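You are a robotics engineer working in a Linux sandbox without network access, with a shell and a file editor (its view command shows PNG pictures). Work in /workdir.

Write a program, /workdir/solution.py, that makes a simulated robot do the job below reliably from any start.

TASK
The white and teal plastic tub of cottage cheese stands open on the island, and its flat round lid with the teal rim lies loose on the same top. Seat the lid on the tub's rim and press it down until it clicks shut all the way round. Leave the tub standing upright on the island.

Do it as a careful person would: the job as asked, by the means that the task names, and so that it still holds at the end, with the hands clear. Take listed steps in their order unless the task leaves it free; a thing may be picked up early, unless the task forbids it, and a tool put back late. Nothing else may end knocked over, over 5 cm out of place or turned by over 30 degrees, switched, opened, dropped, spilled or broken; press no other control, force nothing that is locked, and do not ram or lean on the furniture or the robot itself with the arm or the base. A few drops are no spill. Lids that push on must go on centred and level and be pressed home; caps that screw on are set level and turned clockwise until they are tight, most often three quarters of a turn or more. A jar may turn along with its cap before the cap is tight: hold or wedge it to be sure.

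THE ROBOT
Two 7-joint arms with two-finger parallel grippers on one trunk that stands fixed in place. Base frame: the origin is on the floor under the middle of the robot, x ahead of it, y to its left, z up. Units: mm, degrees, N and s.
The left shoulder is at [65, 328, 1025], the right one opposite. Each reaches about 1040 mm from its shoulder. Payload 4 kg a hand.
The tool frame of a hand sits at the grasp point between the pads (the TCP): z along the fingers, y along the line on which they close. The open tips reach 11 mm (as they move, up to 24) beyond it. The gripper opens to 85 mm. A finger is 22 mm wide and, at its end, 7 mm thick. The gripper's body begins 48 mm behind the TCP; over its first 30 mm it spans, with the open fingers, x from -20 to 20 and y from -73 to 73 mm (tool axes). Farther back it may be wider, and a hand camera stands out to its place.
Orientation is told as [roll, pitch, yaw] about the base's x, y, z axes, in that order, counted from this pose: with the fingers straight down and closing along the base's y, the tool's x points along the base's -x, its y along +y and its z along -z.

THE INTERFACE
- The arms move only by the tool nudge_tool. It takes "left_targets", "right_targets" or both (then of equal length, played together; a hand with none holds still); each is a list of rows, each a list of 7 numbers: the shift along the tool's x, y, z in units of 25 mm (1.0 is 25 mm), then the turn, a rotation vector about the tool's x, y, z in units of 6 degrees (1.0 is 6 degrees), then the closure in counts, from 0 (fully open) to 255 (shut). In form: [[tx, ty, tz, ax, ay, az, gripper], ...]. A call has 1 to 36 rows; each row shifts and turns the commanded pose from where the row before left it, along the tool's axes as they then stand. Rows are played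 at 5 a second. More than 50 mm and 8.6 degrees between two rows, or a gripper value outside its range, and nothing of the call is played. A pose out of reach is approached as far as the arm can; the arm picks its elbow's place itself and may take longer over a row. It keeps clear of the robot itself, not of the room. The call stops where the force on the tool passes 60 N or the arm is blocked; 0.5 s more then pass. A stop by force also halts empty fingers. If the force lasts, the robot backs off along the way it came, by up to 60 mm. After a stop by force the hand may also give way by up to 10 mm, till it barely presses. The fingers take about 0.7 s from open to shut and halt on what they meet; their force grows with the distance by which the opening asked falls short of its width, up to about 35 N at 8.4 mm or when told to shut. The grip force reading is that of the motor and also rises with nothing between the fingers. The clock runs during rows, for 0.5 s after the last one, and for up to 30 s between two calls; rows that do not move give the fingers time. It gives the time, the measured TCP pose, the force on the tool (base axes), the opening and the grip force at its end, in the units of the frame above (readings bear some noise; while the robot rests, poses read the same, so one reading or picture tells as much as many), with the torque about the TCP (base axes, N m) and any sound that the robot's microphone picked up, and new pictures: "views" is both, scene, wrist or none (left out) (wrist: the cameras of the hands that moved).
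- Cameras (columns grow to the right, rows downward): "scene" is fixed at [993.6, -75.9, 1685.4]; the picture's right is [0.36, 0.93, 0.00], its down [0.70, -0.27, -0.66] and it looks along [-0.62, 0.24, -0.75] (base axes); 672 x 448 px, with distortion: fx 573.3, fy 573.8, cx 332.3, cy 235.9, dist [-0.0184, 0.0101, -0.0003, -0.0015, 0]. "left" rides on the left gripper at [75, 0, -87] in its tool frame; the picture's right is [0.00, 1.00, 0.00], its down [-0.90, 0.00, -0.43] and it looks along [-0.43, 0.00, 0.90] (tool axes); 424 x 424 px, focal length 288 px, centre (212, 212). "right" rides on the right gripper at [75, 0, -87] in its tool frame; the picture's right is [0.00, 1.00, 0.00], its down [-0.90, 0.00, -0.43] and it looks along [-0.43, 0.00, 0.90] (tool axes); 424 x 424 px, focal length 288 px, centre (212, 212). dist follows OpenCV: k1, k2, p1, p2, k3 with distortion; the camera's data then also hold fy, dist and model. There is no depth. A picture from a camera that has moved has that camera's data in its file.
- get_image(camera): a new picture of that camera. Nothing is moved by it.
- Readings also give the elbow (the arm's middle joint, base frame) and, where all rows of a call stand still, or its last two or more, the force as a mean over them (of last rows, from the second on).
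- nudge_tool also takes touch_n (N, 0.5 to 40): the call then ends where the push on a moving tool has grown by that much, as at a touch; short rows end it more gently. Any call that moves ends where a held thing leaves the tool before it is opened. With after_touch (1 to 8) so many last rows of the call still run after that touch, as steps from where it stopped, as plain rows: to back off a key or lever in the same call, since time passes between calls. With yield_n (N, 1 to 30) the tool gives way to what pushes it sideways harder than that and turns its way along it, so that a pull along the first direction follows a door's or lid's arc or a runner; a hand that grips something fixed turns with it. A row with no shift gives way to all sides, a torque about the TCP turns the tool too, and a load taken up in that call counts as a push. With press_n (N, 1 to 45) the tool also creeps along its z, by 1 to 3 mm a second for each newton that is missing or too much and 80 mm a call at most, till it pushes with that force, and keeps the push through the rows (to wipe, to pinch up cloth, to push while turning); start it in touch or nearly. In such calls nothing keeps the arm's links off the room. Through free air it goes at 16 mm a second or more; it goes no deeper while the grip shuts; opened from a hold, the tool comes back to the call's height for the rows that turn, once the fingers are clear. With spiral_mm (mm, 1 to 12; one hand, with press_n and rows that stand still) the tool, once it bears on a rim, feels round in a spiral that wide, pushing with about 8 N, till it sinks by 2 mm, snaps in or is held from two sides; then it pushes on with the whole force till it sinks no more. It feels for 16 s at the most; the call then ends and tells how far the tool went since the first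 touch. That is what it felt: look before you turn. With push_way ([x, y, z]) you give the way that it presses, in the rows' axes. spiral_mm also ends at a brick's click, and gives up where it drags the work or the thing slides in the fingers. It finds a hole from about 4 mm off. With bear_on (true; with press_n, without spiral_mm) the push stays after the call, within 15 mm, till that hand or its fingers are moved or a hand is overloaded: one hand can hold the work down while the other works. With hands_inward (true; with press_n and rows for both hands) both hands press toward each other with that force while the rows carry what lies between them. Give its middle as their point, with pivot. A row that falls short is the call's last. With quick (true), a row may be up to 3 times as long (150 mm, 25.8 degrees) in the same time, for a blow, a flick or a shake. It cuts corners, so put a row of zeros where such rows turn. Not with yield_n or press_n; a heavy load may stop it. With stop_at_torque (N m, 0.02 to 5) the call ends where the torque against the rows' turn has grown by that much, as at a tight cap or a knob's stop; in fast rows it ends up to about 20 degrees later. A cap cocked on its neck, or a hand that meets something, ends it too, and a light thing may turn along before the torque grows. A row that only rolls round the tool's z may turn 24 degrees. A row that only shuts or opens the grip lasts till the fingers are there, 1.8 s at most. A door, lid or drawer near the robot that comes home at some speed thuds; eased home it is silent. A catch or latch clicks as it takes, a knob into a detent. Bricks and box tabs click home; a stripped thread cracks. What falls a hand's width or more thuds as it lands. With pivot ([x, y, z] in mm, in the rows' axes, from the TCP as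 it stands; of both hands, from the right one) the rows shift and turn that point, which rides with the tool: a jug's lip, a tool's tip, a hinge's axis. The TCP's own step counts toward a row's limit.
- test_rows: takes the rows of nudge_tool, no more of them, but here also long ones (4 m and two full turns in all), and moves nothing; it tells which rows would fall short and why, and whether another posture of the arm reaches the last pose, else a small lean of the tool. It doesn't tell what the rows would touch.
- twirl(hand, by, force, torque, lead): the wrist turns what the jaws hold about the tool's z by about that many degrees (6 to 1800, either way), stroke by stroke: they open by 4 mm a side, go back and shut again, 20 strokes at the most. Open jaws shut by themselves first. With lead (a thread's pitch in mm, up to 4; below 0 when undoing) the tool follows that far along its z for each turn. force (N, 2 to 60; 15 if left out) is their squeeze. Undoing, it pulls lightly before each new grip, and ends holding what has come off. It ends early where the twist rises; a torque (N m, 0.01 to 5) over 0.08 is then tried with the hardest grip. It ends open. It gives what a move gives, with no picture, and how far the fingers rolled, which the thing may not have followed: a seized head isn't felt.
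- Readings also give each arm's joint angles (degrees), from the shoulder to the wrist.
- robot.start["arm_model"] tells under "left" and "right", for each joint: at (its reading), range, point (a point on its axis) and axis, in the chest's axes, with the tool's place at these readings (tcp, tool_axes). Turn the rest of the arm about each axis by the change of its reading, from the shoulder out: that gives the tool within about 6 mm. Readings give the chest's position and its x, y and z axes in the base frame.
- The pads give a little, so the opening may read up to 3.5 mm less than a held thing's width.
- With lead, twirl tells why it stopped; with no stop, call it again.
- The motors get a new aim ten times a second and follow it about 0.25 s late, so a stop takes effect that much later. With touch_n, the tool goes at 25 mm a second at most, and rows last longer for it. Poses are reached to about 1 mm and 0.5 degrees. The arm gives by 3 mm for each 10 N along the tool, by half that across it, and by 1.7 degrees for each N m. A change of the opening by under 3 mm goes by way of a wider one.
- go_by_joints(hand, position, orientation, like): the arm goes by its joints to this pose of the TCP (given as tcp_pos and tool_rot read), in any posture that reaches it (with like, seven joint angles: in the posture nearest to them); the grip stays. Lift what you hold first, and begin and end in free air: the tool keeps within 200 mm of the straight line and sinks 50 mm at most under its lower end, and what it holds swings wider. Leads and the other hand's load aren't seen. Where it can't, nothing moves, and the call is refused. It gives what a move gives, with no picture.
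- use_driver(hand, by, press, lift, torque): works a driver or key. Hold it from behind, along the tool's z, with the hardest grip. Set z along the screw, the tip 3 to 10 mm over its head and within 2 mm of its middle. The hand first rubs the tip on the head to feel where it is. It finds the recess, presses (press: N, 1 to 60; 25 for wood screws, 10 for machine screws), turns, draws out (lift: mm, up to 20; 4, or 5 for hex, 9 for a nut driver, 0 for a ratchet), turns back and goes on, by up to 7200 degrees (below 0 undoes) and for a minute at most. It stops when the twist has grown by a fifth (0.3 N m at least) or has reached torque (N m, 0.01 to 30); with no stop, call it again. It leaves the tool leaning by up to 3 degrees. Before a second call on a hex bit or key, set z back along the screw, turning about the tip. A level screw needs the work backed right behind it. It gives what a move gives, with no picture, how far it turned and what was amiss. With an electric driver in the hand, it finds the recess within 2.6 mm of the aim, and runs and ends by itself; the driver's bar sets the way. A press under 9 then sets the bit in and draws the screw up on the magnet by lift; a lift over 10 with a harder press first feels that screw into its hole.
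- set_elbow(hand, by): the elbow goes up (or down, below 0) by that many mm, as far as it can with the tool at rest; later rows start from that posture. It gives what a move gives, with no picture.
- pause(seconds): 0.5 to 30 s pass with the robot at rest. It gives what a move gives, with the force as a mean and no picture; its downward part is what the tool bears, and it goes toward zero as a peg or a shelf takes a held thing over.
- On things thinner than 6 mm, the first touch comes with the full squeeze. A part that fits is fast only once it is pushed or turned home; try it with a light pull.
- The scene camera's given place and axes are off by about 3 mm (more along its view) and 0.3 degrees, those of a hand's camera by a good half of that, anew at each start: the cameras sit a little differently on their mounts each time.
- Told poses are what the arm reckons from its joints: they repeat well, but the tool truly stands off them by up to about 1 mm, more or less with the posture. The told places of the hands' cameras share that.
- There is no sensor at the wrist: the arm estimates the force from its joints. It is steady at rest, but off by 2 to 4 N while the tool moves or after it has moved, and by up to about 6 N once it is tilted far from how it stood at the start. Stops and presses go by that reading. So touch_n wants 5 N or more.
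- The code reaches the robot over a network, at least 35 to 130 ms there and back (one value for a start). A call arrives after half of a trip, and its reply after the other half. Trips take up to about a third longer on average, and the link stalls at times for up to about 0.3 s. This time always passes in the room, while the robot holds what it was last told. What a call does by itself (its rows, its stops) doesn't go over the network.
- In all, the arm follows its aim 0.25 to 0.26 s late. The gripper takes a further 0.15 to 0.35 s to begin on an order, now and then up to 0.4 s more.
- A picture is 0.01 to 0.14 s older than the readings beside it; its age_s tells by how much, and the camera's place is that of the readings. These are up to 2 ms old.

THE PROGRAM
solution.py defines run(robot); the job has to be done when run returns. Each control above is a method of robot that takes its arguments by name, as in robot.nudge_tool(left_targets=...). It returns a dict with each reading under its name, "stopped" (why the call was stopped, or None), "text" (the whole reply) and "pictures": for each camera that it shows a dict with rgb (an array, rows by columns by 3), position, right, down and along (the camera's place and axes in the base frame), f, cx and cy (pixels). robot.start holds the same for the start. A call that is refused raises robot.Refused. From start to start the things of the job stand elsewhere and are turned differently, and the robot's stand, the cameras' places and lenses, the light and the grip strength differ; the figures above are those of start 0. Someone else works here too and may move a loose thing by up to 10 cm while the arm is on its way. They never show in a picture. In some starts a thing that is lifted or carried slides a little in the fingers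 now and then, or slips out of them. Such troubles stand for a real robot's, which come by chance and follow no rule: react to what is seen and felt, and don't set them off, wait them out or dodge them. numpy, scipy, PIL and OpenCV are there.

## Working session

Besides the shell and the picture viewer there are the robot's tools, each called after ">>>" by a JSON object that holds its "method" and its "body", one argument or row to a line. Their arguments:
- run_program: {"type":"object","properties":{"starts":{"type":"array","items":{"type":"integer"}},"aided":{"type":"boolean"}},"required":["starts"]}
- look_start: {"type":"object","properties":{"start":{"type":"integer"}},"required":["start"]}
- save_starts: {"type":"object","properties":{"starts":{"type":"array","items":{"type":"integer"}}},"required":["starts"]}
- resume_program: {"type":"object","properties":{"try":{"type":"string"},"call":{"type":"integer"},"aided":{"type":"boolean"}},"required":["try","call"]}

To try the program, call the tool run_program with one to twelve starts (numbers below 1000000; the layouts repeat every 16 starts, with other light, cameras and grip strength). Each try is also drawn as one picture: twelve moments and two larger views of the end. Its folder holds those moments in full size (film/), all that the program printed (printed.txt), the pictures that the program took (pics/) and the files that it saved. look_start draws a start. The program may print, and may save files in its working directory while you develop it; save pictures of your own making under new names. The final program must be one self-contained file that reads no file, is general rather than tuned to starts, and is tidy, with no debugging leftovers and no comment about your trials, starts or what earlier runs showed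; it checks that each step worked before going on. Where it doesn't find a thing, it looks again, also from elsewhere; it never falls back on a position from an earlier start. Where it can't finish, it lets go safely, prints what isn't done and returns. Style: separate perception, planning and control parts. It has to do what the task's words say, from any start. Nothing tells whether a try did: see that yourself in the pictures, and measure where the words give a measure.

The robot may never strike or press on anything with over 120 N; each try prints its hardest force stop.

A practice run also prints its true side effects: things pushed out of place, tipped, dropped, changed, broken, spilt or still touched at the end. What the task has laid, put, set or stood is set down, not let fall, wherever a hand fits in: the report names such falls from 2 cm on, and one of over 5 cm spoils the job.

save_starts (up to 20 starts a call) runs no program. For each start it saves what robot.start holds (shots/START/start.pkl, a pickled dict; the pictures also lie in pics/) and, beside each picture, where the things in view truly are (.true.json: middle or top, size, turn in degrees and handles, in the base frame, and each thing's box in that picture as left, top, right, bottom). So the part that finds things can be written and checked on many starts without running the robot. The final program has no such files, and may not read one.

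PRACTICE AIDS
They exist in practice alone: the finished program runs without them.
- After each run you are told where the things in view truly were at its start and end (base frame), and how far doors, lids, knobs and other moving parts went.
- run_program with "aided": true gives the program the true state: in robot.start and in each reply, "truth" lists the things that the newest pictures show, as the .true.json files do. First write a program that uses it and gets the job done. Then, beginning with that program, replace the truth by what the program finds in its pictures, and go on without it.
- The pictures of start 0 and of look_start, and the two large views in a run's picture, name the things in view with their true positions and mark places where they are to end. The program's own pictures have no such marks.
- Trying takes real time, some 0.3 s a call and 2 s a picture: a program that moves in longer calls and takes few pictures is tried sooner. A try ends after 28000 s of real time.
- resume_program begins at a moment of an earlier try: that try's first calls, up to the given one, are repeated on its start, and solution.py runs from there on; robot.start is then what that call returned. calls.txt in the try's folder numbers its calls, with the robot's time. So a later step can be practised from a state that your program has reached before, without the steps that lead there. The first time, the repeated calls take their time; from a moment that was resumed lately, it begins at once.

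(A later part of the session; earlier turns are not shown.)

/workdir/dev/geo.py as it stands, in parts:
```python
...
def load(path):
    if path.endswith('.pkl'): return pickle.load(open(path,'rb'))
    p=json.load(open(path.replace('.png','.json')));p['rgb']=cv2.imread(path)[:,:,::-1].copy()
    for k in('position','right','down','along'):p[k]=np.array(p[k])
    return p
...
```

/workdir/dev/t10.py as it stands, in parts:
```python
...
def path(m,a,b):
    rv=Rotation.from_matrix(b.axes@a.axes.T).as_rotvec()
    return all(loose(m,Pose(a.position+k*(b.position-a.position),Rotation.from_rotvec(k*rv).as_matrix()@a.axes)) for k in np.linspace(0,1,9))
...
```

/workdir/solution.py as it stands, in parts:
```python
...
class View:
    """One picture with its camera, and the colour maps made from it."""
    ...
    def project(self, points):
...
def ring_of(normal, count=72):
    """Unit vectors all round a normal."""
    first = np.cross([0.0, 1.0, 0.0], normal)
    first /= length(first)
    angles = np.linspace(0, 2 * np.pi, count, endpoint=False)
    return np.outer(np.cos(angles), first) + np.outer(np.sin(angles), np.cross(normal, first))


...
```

```bash
cd /workdir && sed -n 960,1399p solution.py
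```

```text
        """Find the lid, and confirm it from above."""
        def views():
            yield from self.survey[:]
            yield self.scene_view()
            yield from self.search_views(self.arms)

        self.survey = [arm.view() for arm in self.arms]
        for view in views():
            lid = self.lid_in(view)
            if lid is None or not 150 < length(level(lid.top)) < 1150:
                continue
            arm = self.nearer(lid.top)
            self.park(self.other(arm))
            for distance in (460, 260):
                if lid is not None:
                    self.survey.append(self.look(arm, lid.top, distance))
                    lid = self.lid_in(self.survey[-1])
            if lid is not None:
                if self.table is None:
                    self.table = lid.top[2] - LID_HEIGHT
                return lid
        raise Setback("the lid is nowhere to be seen")

    def spot_tub(self, views):
        """Where the tub seems to be, best guess first."""
        scene = self.scene_view()
        for arm in self.arms:
            scene.mask_arm(arm.skeleton)
        return tub_candidates([scene, *views], self.table)

    def locate_tub(self, arm):
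        """Find the tub's rim from above. The hand stays there to watch."""
        def guesses():
            if self.rim is not None:
                yield at_height(self.rim, self.table + TUB_HEIGHT)
            yield from self.spot_tub([hand.view() for hand in self.arms])
            for view in self.search_views([arm]):
                yield from self.spot_tub([view])[:2]

        for guess in guesses():
            for distance in (250, 280, 230):
                try:
                    view = self.look(arm, guess, distance)
                except Setback:
                    break
                rim = self.tub_in(view, guess)
                if rim is not None and length(rim - guess) < 30:
                    self.rim, self.watcher = rim, arm
                    return
                if rim is None and distance > 250:
                    break
                guess = guess if rim is None else rim
        raise Setback("the tub is nowhere to be seen")

    def tub_in(self, view, guess):
        rim = fit_tub(view, guess)
        if rim is None:
            fits = (fit_tub(view, place) for place in tub_candidates([view], self.table))
            rim = next((fit for fit in fits if fit is not None), None)
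        return rim

    # The steps.

    def choose_pinch(self, lid):
        """Pick the hand, and the place on the island's edge, for the pinch."""
        middle = at_height(lid.top, self.table + LID_HEIGHT / 2)
        for view in chain([None], self.search_views(self.arms)):
            if view is not None:
                self.survey.append(view)
            tubs = [place for place in self.spot_tub(self.survey)
                    if length(level(place - middle)) > TUB_RADIUS + 15]
            if not tubs:
                continue
            self.rim = tubs[0]
            edges = find_edges(self.survey, self.table, middle, 480, 4.0)
            plans = [(plan_pinch(arm.model, edges, middle, self.rim), arm) for arm in self.arms]
            plans = [plan for plan in plans if plan[0] is not None]
            if plans:
                return min(plans, key=lambda plan: plan[0].cost)
        raise Setback("found no edge where a hand can pinch the lid")

    def drag(self, arm, lid, shift, inward):
        """Slide the lid under the shut fingertips. Gives the island's height as felt.

        Does nothing, and gives None, if the lid has been moved meanwhile.
        """
        start = lid.top + 10 * inward
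        axes = plan_fingertip(arm.model, [start, start + shift, start + 40 * UP], self.rim)
        arm.grip(SHUT)
        tip = fingertip_offset(axes)
        arm.move(start - tip + 75 * UP, axes)
        arm.move(start - tip + 25 * UP, step=20.0)
        seen = self.lid_in(arm.view())
        if seen is not None and length(seen.top - lid.top) > 15:
            return None
        if not arm.touch_down(60.0):
            raise Setback("the fingertips did not meet the lid")
        arm.bear_down(DRAG_FORCE)
        felt = arm.fingertip[2] - LID_HEIGHT
        trouble = arm.bear_down(DRAG_FORCE, shift * (1 + DRAG_SLACK / length(shift)))
        arm.lift_off(DRAG_FORCE, 30.0)
        if trouble:
            raise Setback(f"the lid did not slide ({trouble})")
        return felt

    def slide_to_edge(self, arm, lid, pinch):
        """Draw the lid out over the edge. Gives its middle, and whether it is face up."""
        edge, spot = pinch.edge, pinch.spot
        expected, felt = lid.top, None
        for _ in range(10):
            view = self.look(arm, expected, 260)
            lid = self.lid_in(view)
            if lid is None or length(lid.top - expected) > 45:
                raise Setback("the lid is no longer where it was")
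            followed = felt is not None and length(lid.top - expected) < 20
            if followed and lid.face_up and not self.table_felt:
                self.table, self.table_felt = felt, True
                lid = self.lid_in(view) or lid
            shift = level(spot - lid.top)
            if length(shift) > LONGEST_STROKE:
                shift *= min(LONGEST_STROKE, length(shift) - 70) / length(shift)
            else:
                edge = self.confirm_edge(view, edge, spot)
                spot = spot_at_edge(edge, spot)
                shift = level(spot - lid.top)
                short = -shift @ edge.inward
                if (self.table_felt or followed) and -4 < short < 6 and length(shift) < 25:
                    return at_height(lid.top, self.table + LID_HEIGHT / 2), lid.face_up
            felt = self.drag(arm, lid, shift, edge.inward)
            expected = lid.top + (0 if felt is None else shift)
        raise Setback("the lid would not come to the edge")

    def confirm_edge(self, view, edge, spot):
        """The planned edge as a close view shows it."""
        for seen in find_edges([view], self.table, spot + 40 * edge.inward, 190, 1.5):
            if (seen.inward @ edge.inward > 0.99
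                    and length(spot_at_edge(seen, spot) - spot_at_edge(edge, spot)) < 25):
                return seen
        raise Setback("the island's edge is not where it seemed to be")

    def pick_up(self, arm, middle, face_up, axes):
        """Pinch the overhanging lid and lift it, once the other hand sees the tub."""
        arm.rise(self.safe_height)
        self.overhead[arm] = False
        arm.swing(pinch_pose(middle, axes, PINCH_STANDOFF, SWING_HEIGHT))
        arm.grip(AJAR)
        arm.move(*pinch_pose(middle, axes, PINCH_STANDOFF, 90))
        self.locate_tub(self.other(arm))
        plan_hook(arm.model, self.rim, 1, 0)

        if not lid_lies_at(arm.view(), middle):
            raise Setback("the lid is no longer at the edge")
        arm.move(*pinch_pose(middle, axes, PINCH_STANDOFF), step=20.0)
        arm.move(*pinch_pose(middle, axes), step=8.0)
        arm.grip(SHUT)
        self.picked_at = arm.aim
        if not arm.holds_lid:
            raise Setback("the pinch missed the lid")
        for place, step in zip(plan_lift(arm.model, arm.aim, self.rim), (6.0, 18.0, 25.0)):
            arm.move(place, step=step)
        if not face_up:
            arm.roll_over()
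        arm.check_held()

    def droop(self, arm):
        """How far the held lid droops in the fingers."""
        arm.check_held()
        droop = fit_droop(arm.view(), arm.pose)
        if droop is None or droop > LARGEST_DROOP:
            raise Setback("the lid sits badly in the fingers")
        return droop

    def stand_back(self, arm, place):
        """Take the carrying hand back above a place, level and turned as at its pinch."""
        height = self.table + CARRY_HEIGHT + 30
        heading = heading_of(self.picked_at.axes[:, 2])
        arm.rise(height)
        arm.carry(Pose(at_height(place, height), sideways_axes(heading, 0, arm.y_up)))

    def hook_pose(self, arm, droop):
        return plan_hook(arm.model, self.rim, arm.y_up, droop)

    def bring_to_tub(self, arm):
        """Carry the lid up to the tub. Gives a view that shows the tub still there."""
        for _ in range(3):
            hook = self.hook_pose(arm, self.droop(arm))
            arm.carry(plan_approach(arm.model, arm.aim.position, hook, self.table + CARRY_HEIGHT))
            arm.check_held()
            view = self.look(self.watcher, self.rim, 250)
            rim = fit_tub(view, self.rim)
            if rim is not None:
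                self.rim = rim
                return view
            self.stand_back(arm, plan_lift(arm.model, self.picked_at, self.rim)[-1])
            self.locate_tub(self.watcher)
        raise Setback("the tub does not stay in place")

    def hook_error(self, arm, droop):
        """From the held lid to its hooked place, as the other hand sees it."""
        middle, normal = pinched_lid(arm.pose, droop)
        to_label = (LID_HEIGHT / 2 - LABEL_DEPTH) * normal
        view = self.watcher.view()
        label = fit_label(view, middle + to_label, 11.0, normal)
        if label is None:
            seen = find_lid(view)
            label = seen and fit_label(view, view.slide_to_height(seen.top, middle[2]), 6.0, normal)
        if label is None:
            raise Setback("the held lid cannot be seen")
        return hooked_middle(self.rim, normal) + to_label - label.centre

    def line_up(self, arm):
        """Hold the lid just above its hooked place. Gives the way down, if it held steady."""
        droop = self.droop(arm)
        hook = self.hook_pose(arm, droop)
        arm.move(hook.position + 30 * UP, hook.axes, step=15.0)
        for tries in range(6):
            if abs(self.droop(arm) - droop) > 3:
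                arm.move(at_height(arm.aim.position, self.table + CARRY_HEIGHT + 10), step=10.0)
                return None
            error = self.hook_error(arm, droop)
            if abs(error[2] + 10) < 3 and length(level(error)) < 1.0 + 0.3 * tries:
                return error
            arm.move_exactly(arm.pose.position + error + 10 * UP, step=4.0)
        raise Setback("the lid would not line up with the tub")

    def hook_on(self, arm, open_tub):
        """Set the lid's far skirt over the rim, loosen the fingers and slide them out."""
        way_down = next((way for way in (self.line_up(arm) for _ in range(4)) if way is not None),
                        None)
        if way_down is None:
            raise Setback("the lid keeps shifting in the fingers")
        arm.move_exactly(arm.pose.position + way_down, step=2.0)
        arm.check_held()
        if tub_emerged(open_tub, self.watcher.view(), self.rim, arm.aim.axes[:, 2]):
            raise Setback("the tub is no longer under the lid")
        arm.grip(LOOSE)
        out = -arm.aim.axes[:, 2]
        out[2] = max(out[2], 0.16)
        arm.move_by((PINCH_DEPTH + 15) * out, step=2.0)
        arm.move_by(45 * out, step=15.0)
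        self.stand_back(arm, self.picked_at.position)

    def lid_on_tub(self):
        """The middle of the lid's top, seen from where the rim was seen."""
        lid = self.lid_in(self.look(self.watcher, self.rim, 250))
        if lid is None or not self.is_on_tub(lid) or not lid.face_up:
            raise Setback("the lid does not lie on the tub")
        if length(level(lid.top - self.rim)) > TUB_RADIUS - 7:
            # No lid balances that far out, so the tub has been moved along with it.
            self.rim = at_height(lid.top, self.rim[2])
        return lid.top

    def reach_over(self, top, axes=None):
        """Hold the shut fingertips over the lid on the tub."""
        arm = self.watcher
        if axes is None:
            axes = plan_fingertip(arm.model, [top + UP * 50, *points_round(top)])
        arm.grip(SHUT)
        arm.move(top - fingertip_offset(axes) + 25 * UP, axes, step=20.0)
        seen = self.lid_in(arm.view())
        if seen is not None and length(seen.top - top) > 15:
            raise Setback("the tub is no longer where it was")

    def press_at(self, point):
        """Press on the lid in one push from just above it, so that it goes right home."""
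        arm = self.watcher
        arm.move(point - fingertip_offset(arm.aim.axes) + 8 * UP, step=10.0)
        arm.bear_down(PRESS_FORCE)
        if abs(arm.fingertip[2] - point[2]) > 9:
            raise Setback("the fingertips did not meet the lid on the tub")

    def nudge_to_middle(self, shift):
        """Push a lid that lies off the middle by its edge, which rises as it comes in."""
        arm, way = self.watcher, shift / length(shift)
        end = nudge_end(arm.aim.axes, self.rim, way)
        start = end - (length(shift) + 9) * (way + 0.35 * UP)
        arm.move(at_height(start, arm.aim.position[2]), step=20.0)
        arm.move_exactly(start, step=8.0)
        arm.move(arm.aim.position + end - start, step=2.0)
        arm.move_by(-8 * way, step=8.0)
        arm.move_by(50 * UP, step=15.0)

    def slide_into_seat(self, shift):
        """Work a lid that rides on the rim over to the middle, without letting up."""
        arm, way = self.watcher, shift / length(shift)
        arm.bear_down(SEAT_FORCE)
        start = arm.pose.position
        for _ in range(int(length(shift) / 2) + 5):
            arm.bear_down(SEAT_FORCE, 2 * way)
            if self.link.clicked or (arm.pose.position - start) @ way > length(shift):
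                break
        arm.bear_down(PRESS_FORCE)

    def centre_lid(self):
        """Nudge the lid to the tub's middle, if the arm gets behind it. Gives its top."""
        top = self.lid_on_tub()
        for tolerance in (1.0, 5.0, 5.0):
            shift = level(self.rim - top)
            if length(shift) < tolerance:
                break
            behind = top - (LID_RADIUS + 25) * shift / length(shift)
            try:
                axes = plan_fingertip(self.watcher.model, [top + 25 * UP, behind + 25 * UP],
                                      most_lean=40)
            except Setback:
                break
            self.reach_over(top, axes)
            self.nudge_to_middle(shift)
            top = self.lid_on_tub()
        if length(level(self.rim - top)) > 12:
            raise Setback("the lid would not go to the middle of the tub")
        return top

    def press_shut(self):
        """Centre the lid and press its middle until it clicks."""
        arm = self.watcher
        for tries in range(4):
            top = self.centre_lid()
            shift = level(self.rim - top)
            self.reach_over(top)
            self.press_at(top)
            if not self.link.clicked and length(shift) > 0.8:
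                self.slide_into_seat(shift)
            if not self.link.clicked and tries > 0:
                arm.bear_down(PRESS_FORCE, spiral_mm=6)
            if not self.link.clicked:
                arm.bear_down(HARD_PRESS_FORCE)
            arm.lift_off(PRESS_FORCE, 30.0)
            if self.link.clicked:
                return
        raise Setback("the lid did not click")

    def press_round(self):
        """Press the lid all the way round, and feel that it is level."""
        arm = self.watcher
        top = self.lid_on_tub()
        self.reach_over(top)
        heights = []
        for point in points_round(top):
            self.press_at(point)
            heights.append(arm.fingertip[2])
            arm.lift_off(PRESS_FORCE, 12.0)
        arm.move_by(30 * UP)
        if np.ptp(heights) > 2.0:
            raise Setback("the lid is not down all the way round")

    # The whole job.

    def carrier(self):
        return next((arm for arm in self.arms if arm.holds_lid), None)

    def attempt(self):
        """Do what is left of the job, from whatever state things are in."""
        arm = self.carrier()
        if arm is None:
            lid = self.locate_lid()
            if self.watcher is None or not self.is_on_tub(lid):
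                pinch, arm = self.choose_pinch(lid)
                self.park(self.other(arm))
                middle, face_up = self.slide_to_edge(arm, lid, pinch)
                self.pick_up(arm, middle, face_up, pinch.axes)
            else:
                self.park(self.other(self.watcher))
        if arm is not None:
            self.hook_on(arm, self.bring_to_tub(arm))
        if not self.link.clicked:
            self.press_shut()
        self.press_round()
        self.lid_on_tub()

    def withdraw(self):
        """Take both hands up and away from whatever they were at, the upper one first."""
        for arm in self.arms:
            if not arm.is_sideways:
                arm.rise(self.safe_height + 60)
        for arm in self.arms:
            if arm.is_sideways:
                if not arm.holds_lid:
                    arm.grip(AJAR)
                    arm.try_move(arm.aim.position - 55 * arm.aim.axes[:, 2], step=10.0)
                arm.rise(self.table + CARRY_HEIGHT + 30)

    def lay_at_edge(self, arm):
        """Undo the pick-up: the island levels a drooping lid, and the fingers come off free."""
        position, axes = self.picked_at
        place = position + 4 * axes[:, 2]
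        self.stand_back(arm, place)
        arm.move(place + 80 * UP, step=20.0)
        arm.move(place, step=4.0)
        arm.grip(AJAR)
        arm.move_by(-PINCH_STANDOFF * axes[:, 2], step=8.0)

    def lay_on_top(self, arm):
        """Lay the lid well in on the island, and feel that it has left the fingers."""
        place = plan_lift(arm.model, self.picked_at, self.rim)[-1]
        self.stand_back(arm, place)
        axes = sideways_axes(heading_of(arm.aim.axes[:, 2]), LAYING_PITCH, arm.y_up)
        for _ in range(3):
            arm.move(at_height(place, self.table + 80), axes, step=15.0)
            arm.touch_down(75.0)
            arm.grip(LOOSE)
            arm.move_by(-60 * axes[:, 2], step=30.0)
            arm.grip(SHUT)
            if not arm.holds_lid:
                return

    def put_back(self, arm):
        """Lay the held lid down. One that has swung aside would fall off the edge."""
        self.park(self.other(arm))
        if fit_droop(arm.view(), arm.pose) is None:
            self.lay_on_top(arm)
        else:
            self.lay_at_edge(arm)
        arm.rise(self.table + CARRY_HEIGHT + 30)

    def recover(self, last):
        """Withdraw. A lid that is still held gets one more try before it is laid down."""
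        self.withdraw()
        if self.carrier() is not None and (last or self.hold_retried):
            self.put_back(self.carrier())
        self.hold_retried = self.carrier() is not None


def run(robot):
    job = Job(robot)
    for attempt in range(1, ATTEMPTS + 1):
        try:
            job.attempt()
            print("The lid is shut all round and the tub stands on the island.")
            return
        except Setback as setback:
            print(f"Setback: {setback}.")
        with suppress(Setback):
            job.recover(last=attempt == ATTEMPTS)
    if job.link.clicked:
        print("Not done: the lid clicked, but could not be confirmed shut all round.")
    else:
        print("Not done: the lid is not shut on the tub.")
    if job.carrier() is not None:
        print("The lid could not be laid down safely and is still in the hand.")
```

```bash
cd /workdir && cat dev/show.py; R=runs/075_start920058/pics; python3 dev/show.py /workdir/dev/v_920058.png 3 0.9 $R/067_left.png $R/072_left.png $R/074_left.png $R/075_scene.png $R/080_right.png $R/081_scene.png $R/083_right.png $R/088_right.png $R/131_left.png; for f in 067_left 072_left 074_left 075_scene 080_right 081_scene 083_right; do echo $f; python3 -c "
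import json,sys
d=json.load(open('$R/$f.json')); print({k:d[k] for k in d if k in ('position','along','t','age_s','time')})"; done
```

```text
import sys,glob,cv2,numpy as np
# show.py out cols scale files...
out,cols,sc=sys.argv[1],int(sys.argv[2]),float(sys.argv[3])
ims=[]
for f in sys.argv[4:]:
    im=cv2.imread(f);im=cv2.resize(im,None,fx=sc,fy=sc,interpolation=cv2.INTER_CUBIC if sc>1 else cv2.INTER_AREA)
    cv2.putText(im,'/'.join(f.split('/')[-3:][::2]),(4,14),0,.45,(0,255,255),1);ims.append(im)
H=max(i.shape[0] for i in ims);W=max(i.shape[1] for i in ims)
ims=[np.pad(i,((0,H-i.shape[0]),(0,W-i.shape[1]),(0,0))) for i in ims]
while len(ims)%cols: ims.append(ims[0]*0)
cv2.imwrite(out,np.vstack([np.hstack(ims[i:i+cols]) for i in range(0,len(ims),cols)]))
067_left
{'position': [453.8, 404.0, 1278.0], 'along': [-0.0027, 0.0006, -1.0], 'age_s': 0.024}
072_left
{'position': [482.1, 280.3, 1381.4], 'along': [-0.0037, 0.0027, -1.0], 'age_s': 0.04}
074_left
{'position': [480.7, 280.0, 1181.7], 'along': [-0.0043, 0.0019, -1.0], 'age_s': 0.047}
075_scene
{'position': [849.3, 430.1, 1734.1], 'along': [-0.4438, -0.3807, -0.8112], 'age_s': 0.034}
080_right
{'position': [626.7, -9.2, 1362.6], 'along': [-0.001, 0.0001, -1.0], 'age_s': 0.021}
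081_scene
{'position': [849.3, 430.1, 1734.1], 'along': [-0.4438, -0.3807, -0.8112], 'age_s': 0.041}
083_right
{'position': [480.0, 280.6, 1182.4], 'along': [0.0006, -0.0011, -1.0], 'age_s': 0.035}
```

View /workdir/dev/v_920058.png

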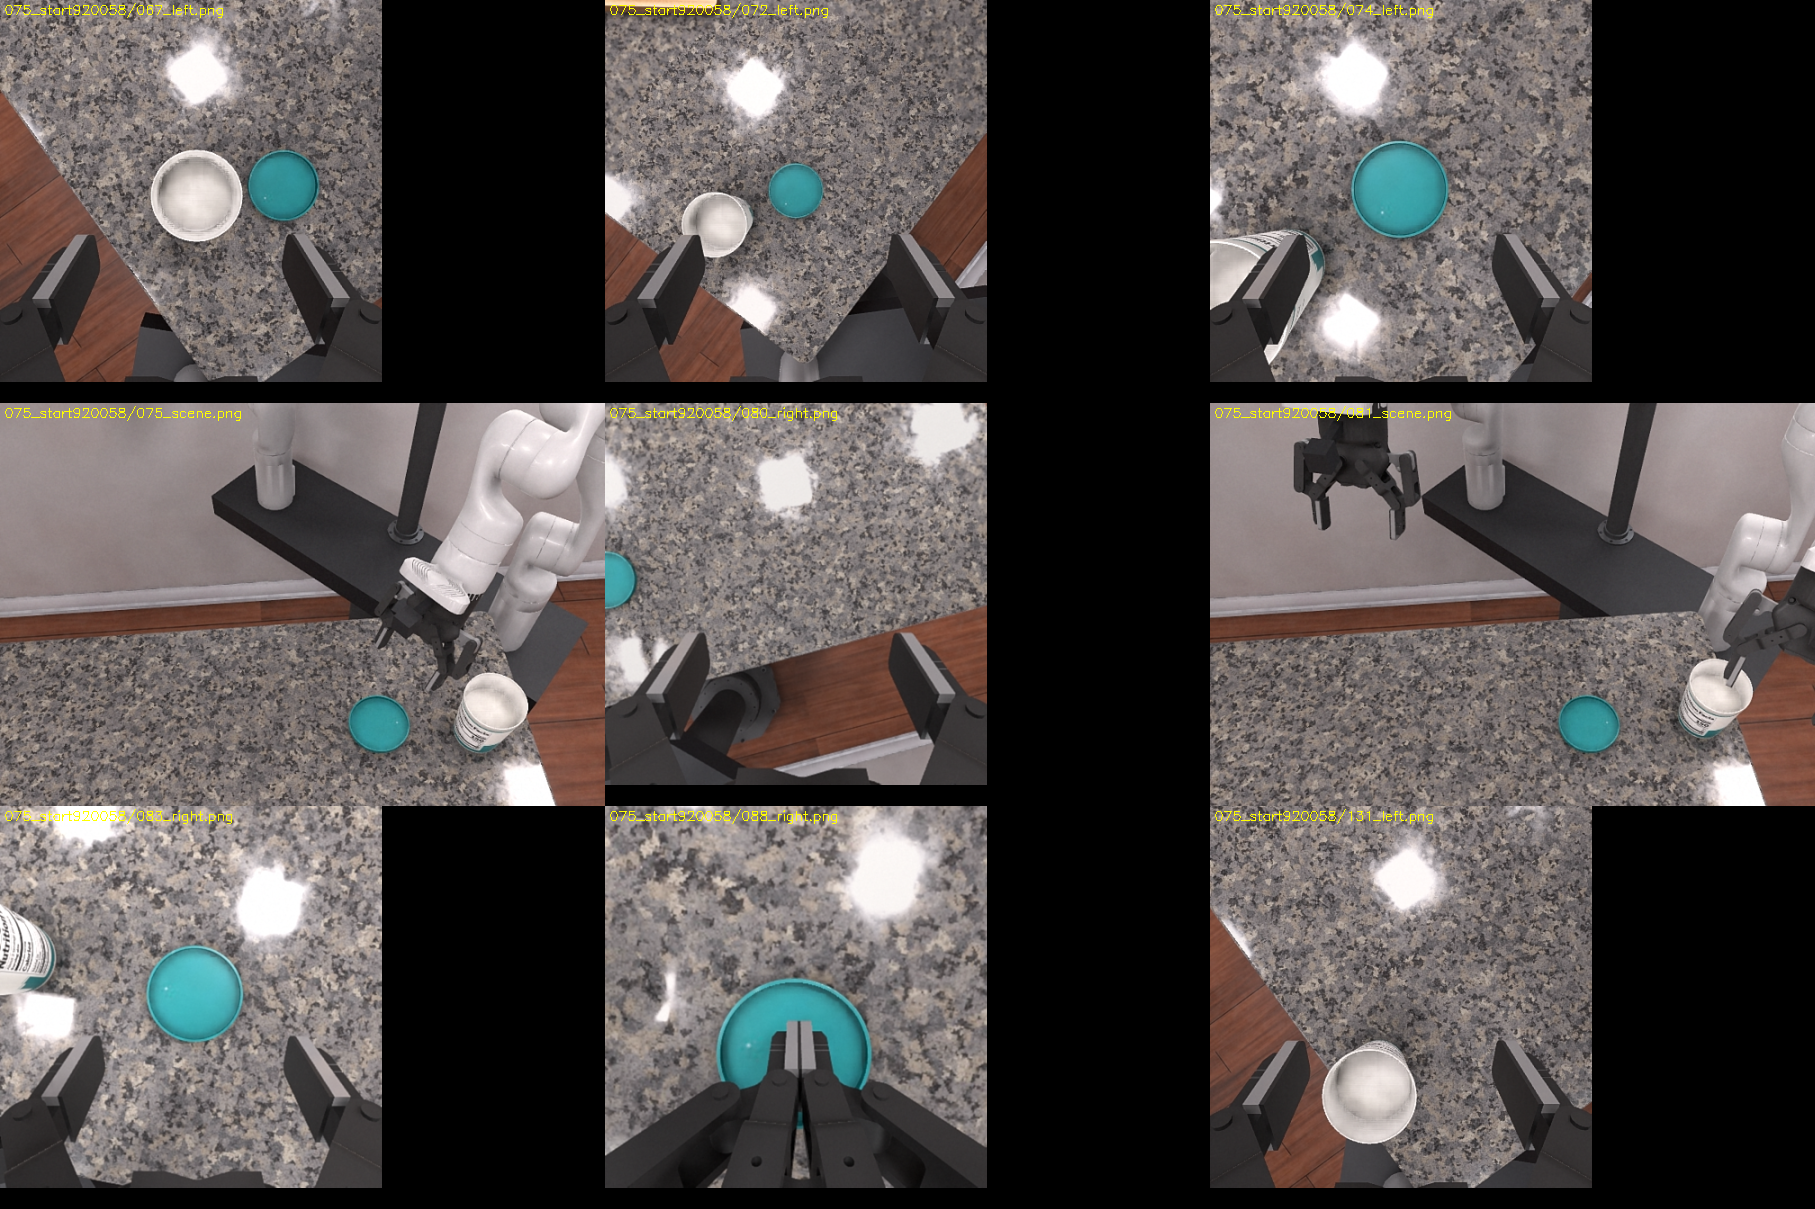

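```bash
cd /workdir && cat > dev/t30.py <<'EOF'
import sys, json, cv2, numpy as np
sys.path.insert(0,'/workdir')
import solution as S
R='/workdir/runs/075_start920058/pics/'
def load(n):
    d=json.load(open(R+n+'.json')); d['rgb']=cv2.imread(R+n+'.png')[...,::-1].copy(); return S.View(d), d
ims=[]
for n in ('003_scene','067_left','072_left','074_left','075_scene','081_scene','083_right','131_left'):
    v,d=load(n)
    im=d['rgb'][...,::-1].copy()
    for c,col in (((452,398),(0,0,255)),((357,412),(0,255,0))):
        for z,r in ((1023,45),(914,35)):
            p=v.project(np.array([*c,z])+r*S.ring_of(S.UP)).astype(np.int32)
            cv2.polylines(im,[p],True,col,1)
    cv2.imwrite(f'/workdir/dev/o_{n}.png',im)
    if 'scene' not in n:
        # lowest point of the open fingertips
        ax=np.array([d['right'],d['down'],d['along']])
        l=np.radians(25.4)
        z=ax[2]*np.cos(l)-ax[1]*np.sin(l); x=-ax[2]*np.sin(l)-ax[1]*np.cos(l)
        tcp=np.array(d['position'])-75*x+87*z
        print(n,'tcp',tcp.round(0),'tip z',(tcp+11*z)[2].round(0))
EOF
python3 dev/t30.py; python3 dev/show.py /workdir/dev/v_920058b.png 3 0.9 dev/o_003_scene.png dev/o_067_left.png dev/o_072_left.png dev/o_074_left.png dev/o_075_scene.png dev/o_081_scene.png
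```

```text
067_left tcp [ 423.  399. 1167.] tip z 1157.0
072_left tcp [ 452.  285. 1271.] tip z 1261.0
074_left tcp [ 450.  284. 1071.] tip z 1061.0
083_right tcp [ 463.  255. 1072.] tip z 1062.0
131_left tcp [ 423.  391. 1160.] tip z 1150.0
```

View /workdir/dev/v_920058b.png

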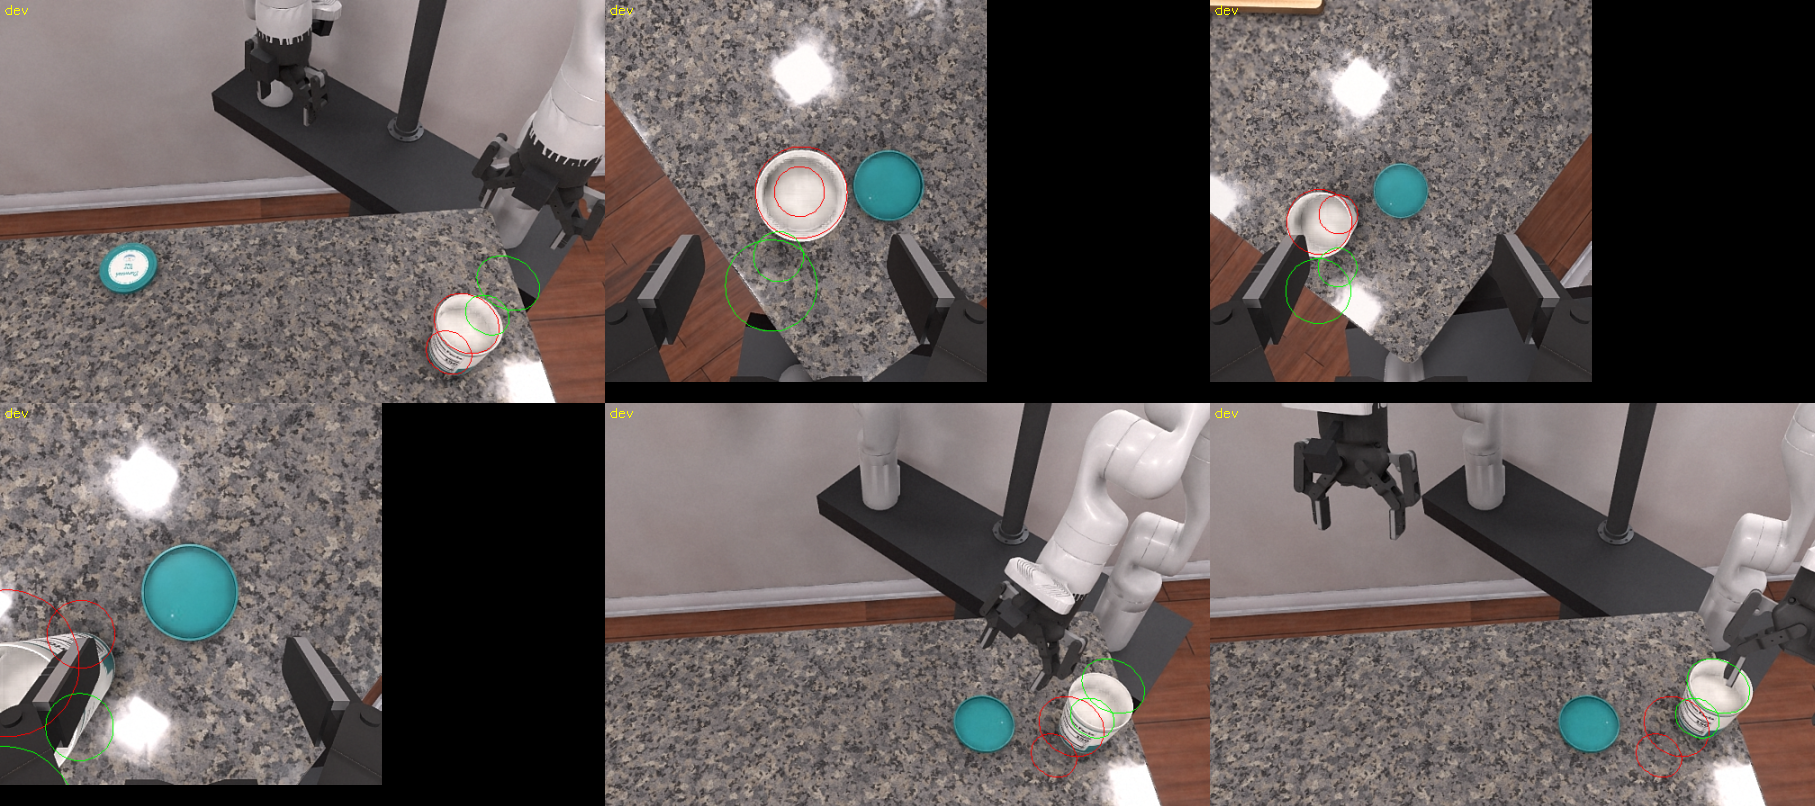

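```bash
cd /workdir && python3 - <<'EOF'
import glob,cv2,numpy as np,os,re,random
ims=[]
for d in sorted(glob.glob('runs/07[45]_start*')):
    f=sorted(glob.glob(d+'/pics/*.png'))[-1]
    im=cv2.imread(f)[100:324,100:324].copy()
    cv2.putText(im,d.split('start')[1],(4,14),0,.5,(0,255,255),1);ims.append(im)
cv2.imwrite('dev/v_ends.png',np.vstack([np.hstack(ims[i:i+6]) for i in range(0,24,6)]))
used={int(re.search(r'start(\d+)',d).group(1)) for d in glob.glob('runs/*_start*')}
random.seed(2024)
out=[]
for rep in range(6):
    for l in range(16):
        while True:
            s=random.randrange(100,62000)*16+l
            if s not in used: break
        used.add(s); out.append(s)
for i in range(0,96,12): print(out[i:i+12])
EOF
```

```text
[494512, 192129, 765234, 608035, 320100, 211525, 931990, 760263, 431608, 795593, 753034, 797083]
[279708, 560685, 258686, 668655, 853648, 772545, 524098, 372979, 437668, 554549, 764710, 647159]
[230328, 326169, 571850, 739867, 347884, 546189, 79902, 768495, 813584, 910817, 218002, 724291]
[790740, 764629, 492886, 971191, 745080, 873497, 915866, 685819, 157180, 559037, 224542, 911199]
[433504, 62913, 809714, 368019, 660804, 438405, 490118, 131815, 762152, 781225, 147322, 801467]
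[344604, 410877, 348510, 363679, 833808, 212513, 342882, 449139, 436116, 333429, 596870, 226055]
[950600, 911561, 428346, 241835, 216028, 44061, 787950, 237759, 800528, 21953, 909042, 273043]
[886548, 531797, 336326, 811527, 599464, 845049, 741018, 443099, 645100, 119085, 348814, 894303]
```

View /workdir/dev/v_ends.png

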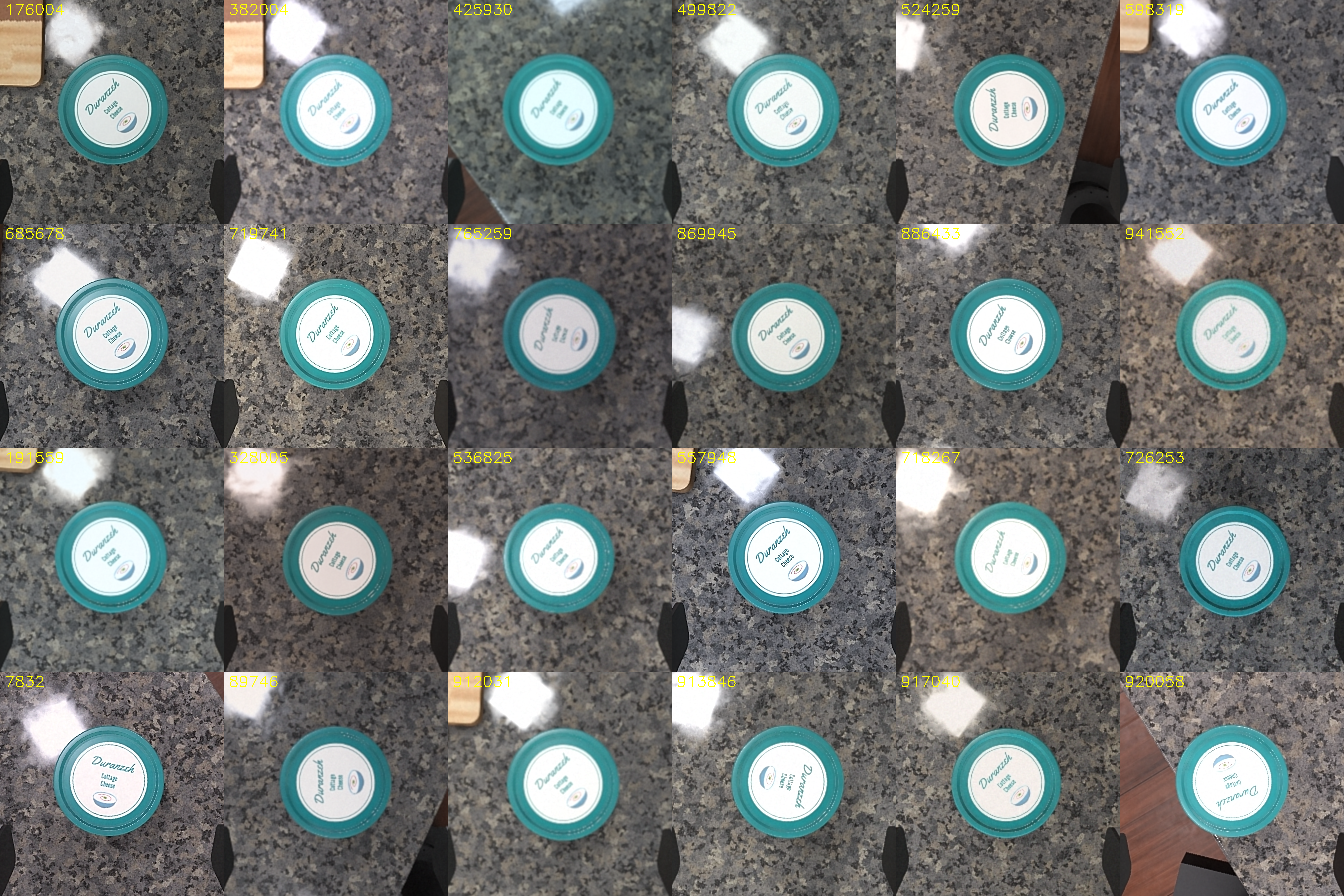

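>>> {"method": "run_program", "body": {
  "starts": [494512,192129,765234,608035,320100,211525,931990,760263,431608,795593,753034,797083]
}}

```text
start 494512: the program ran to its end; ended at 152 s after 97 calls; force stops 0; side effects: none; picture: runs/076_start494512/film.png
truly, at the start (base frame, mm): dairy tub middle [709.0, 247.0, 969.0], turned 84.0 degrees; lid middle [643.0, -64.0, 919.0], turned -45.0 degrees
truly, at the end (base frame, mm): dairy tub middle [709.0, 247.0, 969.0], turned 84.0 degrees; lid middle [709.0, 247.0, 1022.0], turned -50.0 degrees
truly, parts that move: island cupboard right door turns from 0 (shut) to 95 (open) degrees: 0 at the start, 0 to 0 on the way, 0 at the end
The lid is shut all round and the tub stands on the island.

start 192129: the program ran to its end; ended at 155 s after 95 calls; force stops 0; side effects: none; picture: runs/076_start192129/film.png
truly, at the start (base frame, mm): dairy tub middle [498.0, 258.0, 969.0], turned -131.0 degrees; lid middle [679.0, -99.0, 919.0], turned -45.0 degrees
truly, at the end (base frame, mm): dairy tub middle [498.0, 258.0, 969.0], turned -131.0 degrees; lid middle [498.0, 258.0, 1022.0], turned -45.0 degrees
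truly, parts that move: island cupboard right door turns from 0 (shut) to 95 (open) degrees: 0 at the start, 0 to 0 on the way, 0 at the end
The lid is shut all round and the tub stands on the island.

start 765234: the program ran to its end; ended at 164 s after 105 calls; force stops 0; side effects: none; picture: runs/076_start765234/film.png
truly, at the start (base frame, mm): dairy tub middle [479.0, 175.0, 969.0], turned 15.0 degrees; lid middle [643.0, -64.0, 919.0], turned -45.0 degrees
truly, at the end (base frame, mm): dairy tub middle [478.0, 173.0, 969.0], turned 15.0 degrees; lid middle [478.0, 173.0, 1022.0], turned -22.0 degrees
truly, parts that move: island cupboard right door turns from 0 (shut) to 95 (open) degrees: 0 at the start, 0 to 0 on the way, 0 at the end
The lid is shut all round and the tub stands on the island.

start 608035: the program ran to its end; ended at 153 s after 94 calls; force stops 0; side effects: none; picture: runs/076_start608035/film.png
truly, at the start (base frame, mm): dairy tub middle [545.0, 59.0, 969.0], turned -99.0 degrees; lid middle [679.0, -99.0, 919.0], turned -45.0 degrees
truly, at the end (base frame, mm): dairy tub middle [545.0, 59.0, 969.0], turned -99.0 degrees; lid middle [545.0, 59.0, 1022.0], turned -26.0 degrees
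truly, parts that move: island cupboard right door turns from 0 (shut) to 95 (open) degrees: 0 at the start, 0 to 0 on the way, 0 at the end
The lid is shut all round and the tub stands on the island.

start 320100: the program ran to its end; ended at 148 s after 98 calls; force stops 0; side effects: none; picture: runs/076_start320100/film.png
truly, at the start (base frame, mm): dairy tub middle [774.0, 223.0, 969.0], turned -83.0 degrees; lid middle [679.0, -169.0, 919.0], turned -45.0 degrees
truly, at the end (base frame, mm): dairy tub middle [774.0, 223.0, 969.0], turned -82.0 degrees; lid middle [774.0, 223.0, 1022.0], turned -51.0 degrees; large paddle board middle [1008.0, 556.0, 922.0], turned -99.0 degrees
truly, parts that move: island cupboard right door turns from 0 (shut) to 95 (open) degrees: 0 at the start, 0 to 0 on the way, 0 at the end
The lid is shut all round and the tub stands on the island.

start 211525: the program ran to its end; ended at 148 s after 93 calls; force stops 0; side effects: none; picture: runs/076_start211525/film.png
truly, at the start (base frame, mm): dairy tub middle [637.0, 131.0, 969.0], turned -118.0 degrees; lid middle [714.0, -134.0, 919.0], turned -45.0 degrees
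truly, at the end (base frame, mm): dairy tub middle [637.0, 131.0, 969.0], turned -118.0 degrees; lid middle [637.0, 131.0, 1022.0], turned -52.0 degrees
truly, parts that move: island cupboard right door turns from 0 (shut) to 95 (open) degrees: 0 at the start, 0 to 0 on the way, 0 at the end
The lid is shut all round and the tub stands on the island.

start 931990: the program ran to its end; ended at 170 s after 110 calls; force stops 0; side effects: none; picture: runs/076_start931990/film.png
truly, at the start (base frame, mm): dairy tub middle [544.0, 95.0, 969.0], turned -35.0 degrees; lid middle [679.0, -170.0, 919.0], turned -45.0 degrees
truly, at the end (base frame, mm): dairy tub middle [544.0, 94.0, 969.0], turned -34.0 degrees; lid middle [544.0, 94.0, 1022.0], turned -28.0 degrees
truly, parts that move: island cupboard right door turns from 0 (shut) to 95 (open) degrees: 0 at the start, 0 to 0 on the way, 0 at the end
The lid is shut all round and the tub stands on the island.

start 760263: the program ran to its end; ended at 170 s after 107 calls; force stops 0; side effects: none; picture: runs/076_start760263/film.png
truly, at the start (base frame, mm): dairy tub middle [737.0, 262.0, 969.0], turned -162.0 degrees; lid middle [714.0, -134.0, 919.0], turned -45.0 degrees
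truly, at the end (base frame, mm): dairy tub middle [737.0, 262.0, 969.0], turned -162.0 degrees; lid middle [737.0, 262.0, 1022.0], turned -49.0 degrees
truly, parts that move: island cupboard right door turns from 0 (shut) to 95 (open) degrees: 0 at the start, 0 to 0 on the way, 0 at the end
The lid is shut all round and the tub stands on the island.

start 431608: the program ran to its end; ended at 202 s after 116 calls; force stops 0; side effects: none; picture: runs/076_start431608/film.png
truly, at the start (base frame, mm): dairy tub middle [701.0, -67.0, 969.0], turned 176.0 degrees; lid middle [410.0, 50.0, 919.0], turned -90.0 degrees
truly, at the end (base frame, mm): dairy tub middle [702.0, -67.0, 969.0], turned 176.0 degrees; lid middle [702.0, -67.0, 1022.0], turned -139.0 degrees
The lid is shut all round and the tub stands on the island.

start 795593: the program ran to its end; ended at 193 s after 120 calls; force stops 0; side effects: none; picture: runs/076_start795593/film.png
truly, at the start (base frame, mm): dairy tub middle [778.0, -21.0, 969.0], turned 123.0 degrees; lid middle [679.0, -99.0, 919.0], turned -45.0 degrees
truly, at the end (base frame, mm): dairy tub middle [777.0, -22.0, 969.0], turned 123.0 degrees; lid middle [777.0, -22.0, 1022.0], turned -61.0 degrees
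truly, parts that move: island cupboard right door turns from 0 (shut) to 95 (open) degrees: 0 at the start, 0 to 0 on the way, 0 at the end
The lid is shut all round and the tub stands on the island.

start 753034: the program ran to its end; ended at 173 s after 109 calls; force stops 0; side effects: none; picture: runs/076_start753034/film.png
truly, at the start (base frame, mm): dairy tub middle [452.0, 398.0, 969.0], turned -172.0 degrees; lid middle [679.0, -99.0, 919.0], turned -45.0 degrees
truly, at the end (base frame, mm): dairy tub middle [452.0, 398.0, 969.0], turned -172.0 degrees; lid middle [452.0, 398.0, 1022.0], turned -27.0 degrees
truly, parts that move: island cupboard right door turns from 0 (shut) to 95 (open) degrees: 0 at the start, 0 to 0 on the way, 0 at the end
The lid is shut all round and the tub stands on the island.

start 797083: the program ran to its end; ended at 244 s after 151 calls; force stops 0; side effects: none; picture: runs/076_start797083/film.png
truly, at the start (base frame, mm): dairy tub middle [593.0, 104.0, 969.0], turned -79.0 degrees; lid middle [643.0, -134.0, 919.0], turned -45.0 degrees
truly, at the end (base frame, mm): dairy tub middle [593.0, 104.0, 969.0], turned -79.0 degrees; lid middle [593.0, 104.0, 1022.0], turned 131.0 degrees
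truly, parts that move: island cupboard right door turns from 0 (shut) to 95 (open) degrees: 0 at the start, 0 to 0 on the way, 0 at the end
Setback: the lid has slipped out of the fingers.
The lid is shut all round and the tub stands on the island.
```

>>> {"method": "run_program", "body": {
  "starts": [279708,560685,258686,668655,853648,772545,524098,372979,437668,554549,764710,647159]
}}

```text
start 279708: the program ran to its end; ended at 173 s after 106 calls; force stops 0; side effects: none; picture: runs/077_start279708/film.png
truly, at the start (base frame, mm): dairy tub middle [696.0, 301.0, 969.0], turned 74.0 degrees; lid middle [643.0, -64.0, 919.0], turned -45.0 degrees
truly, at the end (base frame, mm): dairy tub middle [696.0, 301.0, 969.0], turned 74.0 degrees; lid middle [696.0, 301.0, 1022.0], turned -43.0 degrees
truly, parts that move: island cupboard right door turns from 0 (shut) to 95 (open) degrees: 0 at the start, 0 to 0 on the way, 0 at the end
The lid is shut all round and the tub stands on the island.

start 560685: the program ran to its end; ended at 133 s after 84 calls; force stops 0; side effects: none; picture: runs/077_start560685/film.png
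truly, at the start (base frame, mm): dairy tub middle [691.0, 120.0, 969.0], turned -14.0 degrees; lid middle [644.0, -134.0, 919.0], turned -45.0 degrees
truly, at the end (base frame, mm): dairy tub middle [691.0, 120.0, 969.0], turned -14.0 degrees; lid middle [691.0, 120.0, 1022.0], turned -54.0 degrees
truly, parts that move: island cupboard right door turns from 0 (shut) to 95 (open) degrees: 0 at the start, 0 to 0 on the way, 0 at the end
The lid is shut all round and the tub stands on the island.

start 258686: the program ran to its end; ended at 211 s after 128 calls; force stops 0; side effects: none; picture: runs/077_start258686/film.png
truly, at the start (base frame, mm): dairy tub middle [804.0, 260.0, 969.0], turned -49.0 degrees; lid middle [643.0, -64.0, 919.0], turned -45.0 degrees
truly, at the end (base frame, mm): dairy tub middle [804.0, 259.0, 969.0], turned -49.0 degrees; lid middle [804.0, 259.0, 1023.0], turned -52.0 degrees
truly, parts that move: island cupboard right door turns from 0 (shut) to 95 (open) degrees: 0 at the start, 0 to 0 on the way, 0 at the end
Setback: the lid does not lie on the tub.
The lid is shut all round and the tub stands on the island.

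start 668655: the program ran to its end; ended at 139 s after 83 calls; force stops 0; side effects: none; picture: runs/077_start668655/film.png
truly, at the start (base frame, mm): dairy tub middle [769.0, 249.0, 969.0], turned 175.0 degrees; lid middle [714.0, -134.0, 919.0], turned -45.0 degrees
truly, at the end (base frame, mm): dairy tub middle [769.0, 249.0, 969.0], turned 175.0 degrees; lid middle [769.0, 249.0, 1022.0], turned -52.0 degrees
truly, parts that move: island cupboard right door turns from 0 (shut) to 95 (open) degrees: 0 at the start, 0 to 0 on the way, 0 at the end
The lid is shut all round and the tub stands on the island.

start 853648: the program ran to its end; ended at 184 s after 112 calls; force stops 0; side effects: none; picture: runs/077_start853648/film.png
truly, at the start (base frame, mm): dairy tub middle [709.0, 247.0, 969.0], turned 84.0 degrees; lid middle [643.0, -64.0, 919.0], turned -45.0 degrees
truly, at the end (base frame, mm): dairy tub middle [709.0, 247.0, 969.0], turned 84.0 degrees; lid middle [709.0, 247.0, 1022.0], turned -48.0 degrees
truly, parts that move: island cupboard right door turns from 0 (shut) to 95 (open) degrees: 0 at the start, 0 to 0 on the way, 0 at the end
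The lid is shut all round and the tub stands on the island.

start 772545: the program ran to its end; ended at 148 s after 94 calls; force stops 0; side effects: none; picture: runs/077_start772545/film.png
truly, at the start (base frame, mm): dairy tub middle [498.0, 257.0, 969.0], turned -131.0 degrees; lid middle [679.0, -99.0, 919.0], turned -45.0 degrees
truly, at the end (base frame, mm): dairy tub middle [498.0, 257.0, 969.0], turned -131.0 degrees; lid middle [498.0, 257.0, 1022.0], turned -37.0 degrees
truly, parts that move: island cupboard right door turns from 0 (shut) to 95 (open) degrees: 0 at the start, 0 to 0 on the way, 0 at the end
The lid is shut all round and the tub stands on the island.

start 524098: the program ran to its end; ended at 166 s after 107 calls; force stops 0; side effects: none; picture: runs/077_start524098/film.png
truly, at the start (base frame, mm): dairy tub middle [479.0, 175.0, 969.0], turned 15.0 degrees; lid middle [643.0, -64.0, 919.0], turned -45.0 degrees
truly, at the end (base frame, mm): dairy tub middle [478.0, 173.0, 969.0], turned 16.0 degrees; lid middle [478.0, 173.0, 1022.0], turned -20.0 degrees
truly, parts that move: island cupboard right door turns from 0 (shut) to 95 (open) degrees: 0 at the start, 0 to 0 on the way, 0 at the end
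The lid is shut all round and the tub stands on the island.

start 372979: the program ran to its end; ended at 173 s after 105 calls; force stops 0; side effects: none; picture: runs/077_start372979/film.png
truly, at the start (base frame, mm): dairy tub middle [545.0, 59.0, 969.0], turned -99.0 degrees; lid middle [679.0, -99.0, 919.0], turned -45.0 degrees
truly, at the end (base frame, mm): dairy tub middle [544.0, 56.0, 969.0], turned -99.0 degrees; lid middle [544.0, 56.0, 1022.0], turned -25.0 degrees
truly, parts that move: island cupboard right door turns from 0 (shut) to 95 (open) degrees: 0 at the start, 0 to 0 on the way, 0 at the end
The lid is shut all round and the tub stands on the island.

start 437668: the program ran to its end; ended at 135 s after 83 calls; force stops 0; side effects: none; picture: runs/077_start437668/film.png
truly, at the start (base frame, mm): dairy tub middle [774.0, 223.0, 969.0], turned -83.0 degrees; lid middle [679.0, -169.0, 919.0], turned -45.0 degrees
truly, at the end (base frame, mm): dairy tub middle [775.0, 223.0, 969.0], turned -82.0 degrees; lid middle [775.0, 223.0, 1022.0], turned -56.0 degrees; large paddle board middle [1008.0, 556.0, 922.0], turned -99.0 degrees
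truly, parts that move: island cupboard right door turns from 0 (shut) to 95 (open) degrees: 0 at the start, 0 to 0 on the way, 0 at the end
The lid is shut all round and the tub stands on the island.

start 554549: the program ran to its end; ended at 169 s after 107 calls; force stops 0; side effects: none; picture: runs/077_start554549/film.png
truly, at the start (base frame, mm): dairy tub middle [637.0, 131.0, 969.0], turned -118.0 degrees
truly, at the end (base frame, mm): dairy tub middle [637.0, 131.0, 969.0], turned -118.0 degrees; lid middle [637.0, 131.0, 1022.0], turned -52.0 degrees
truly, parts that move: island cupboard right door turns from 0 (shut) to 95 (open) degrees: 0 at the start, 0 to 0 on the way, 0 at the end
The lid is shut all round and the tub stands on the island.

start 764710: the program ran to its end; ended at 178 s after 111 calls; force stops 0; side effects: none; picture: runs/077_start764710/film.png
truly, at the start (base frame, mm): dairy tub middle [544.0, 95.0, 969.0], turned -35.0 degrees; lid middle [679.0, -169.0, 919.0], turned -45.0 degrees
truly, at the end (base frame, mm): dairy tub middle [543.0, 91.0, 969.0], turned -35.0 degrees; lid middle [543.0, 91.0, 1022.0], turned -27.0 degrees
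truly, parts that move: island cupboard right door turns from 0 (shut) to 95 (open) degrees: 0 at the start, 0 to 0 on the way, 0 at the end
The lid is shut all round and the tub stands on the island.

start 647159: the program ran to its end; ended at 150 s after 97 calls; force stops 0; side effects: none; picture: runs/077_start647159/film.png
truly, at the start (base frame, mm): dairy tub middle [737.0, 262.0, 969.0], turned -162.0 degrees; lid middle [714.0, -134.0, 919.0], turned -45.0 degrees
truly, at the end (base frame, mm): dairy tub middle [737.0, 262.0, 969.0], turned -162.0 degrees; lid middle [737.0, 262.0, 1022.0], turned -49.0 degrees
truly, parts that move: island cupboard right door turns from 0 (shut) to 95 (open) degrees: 0 at the start, 0 to 0 on the way, 0 at the end
The lid is shut all round and the tub stands on the island.
```

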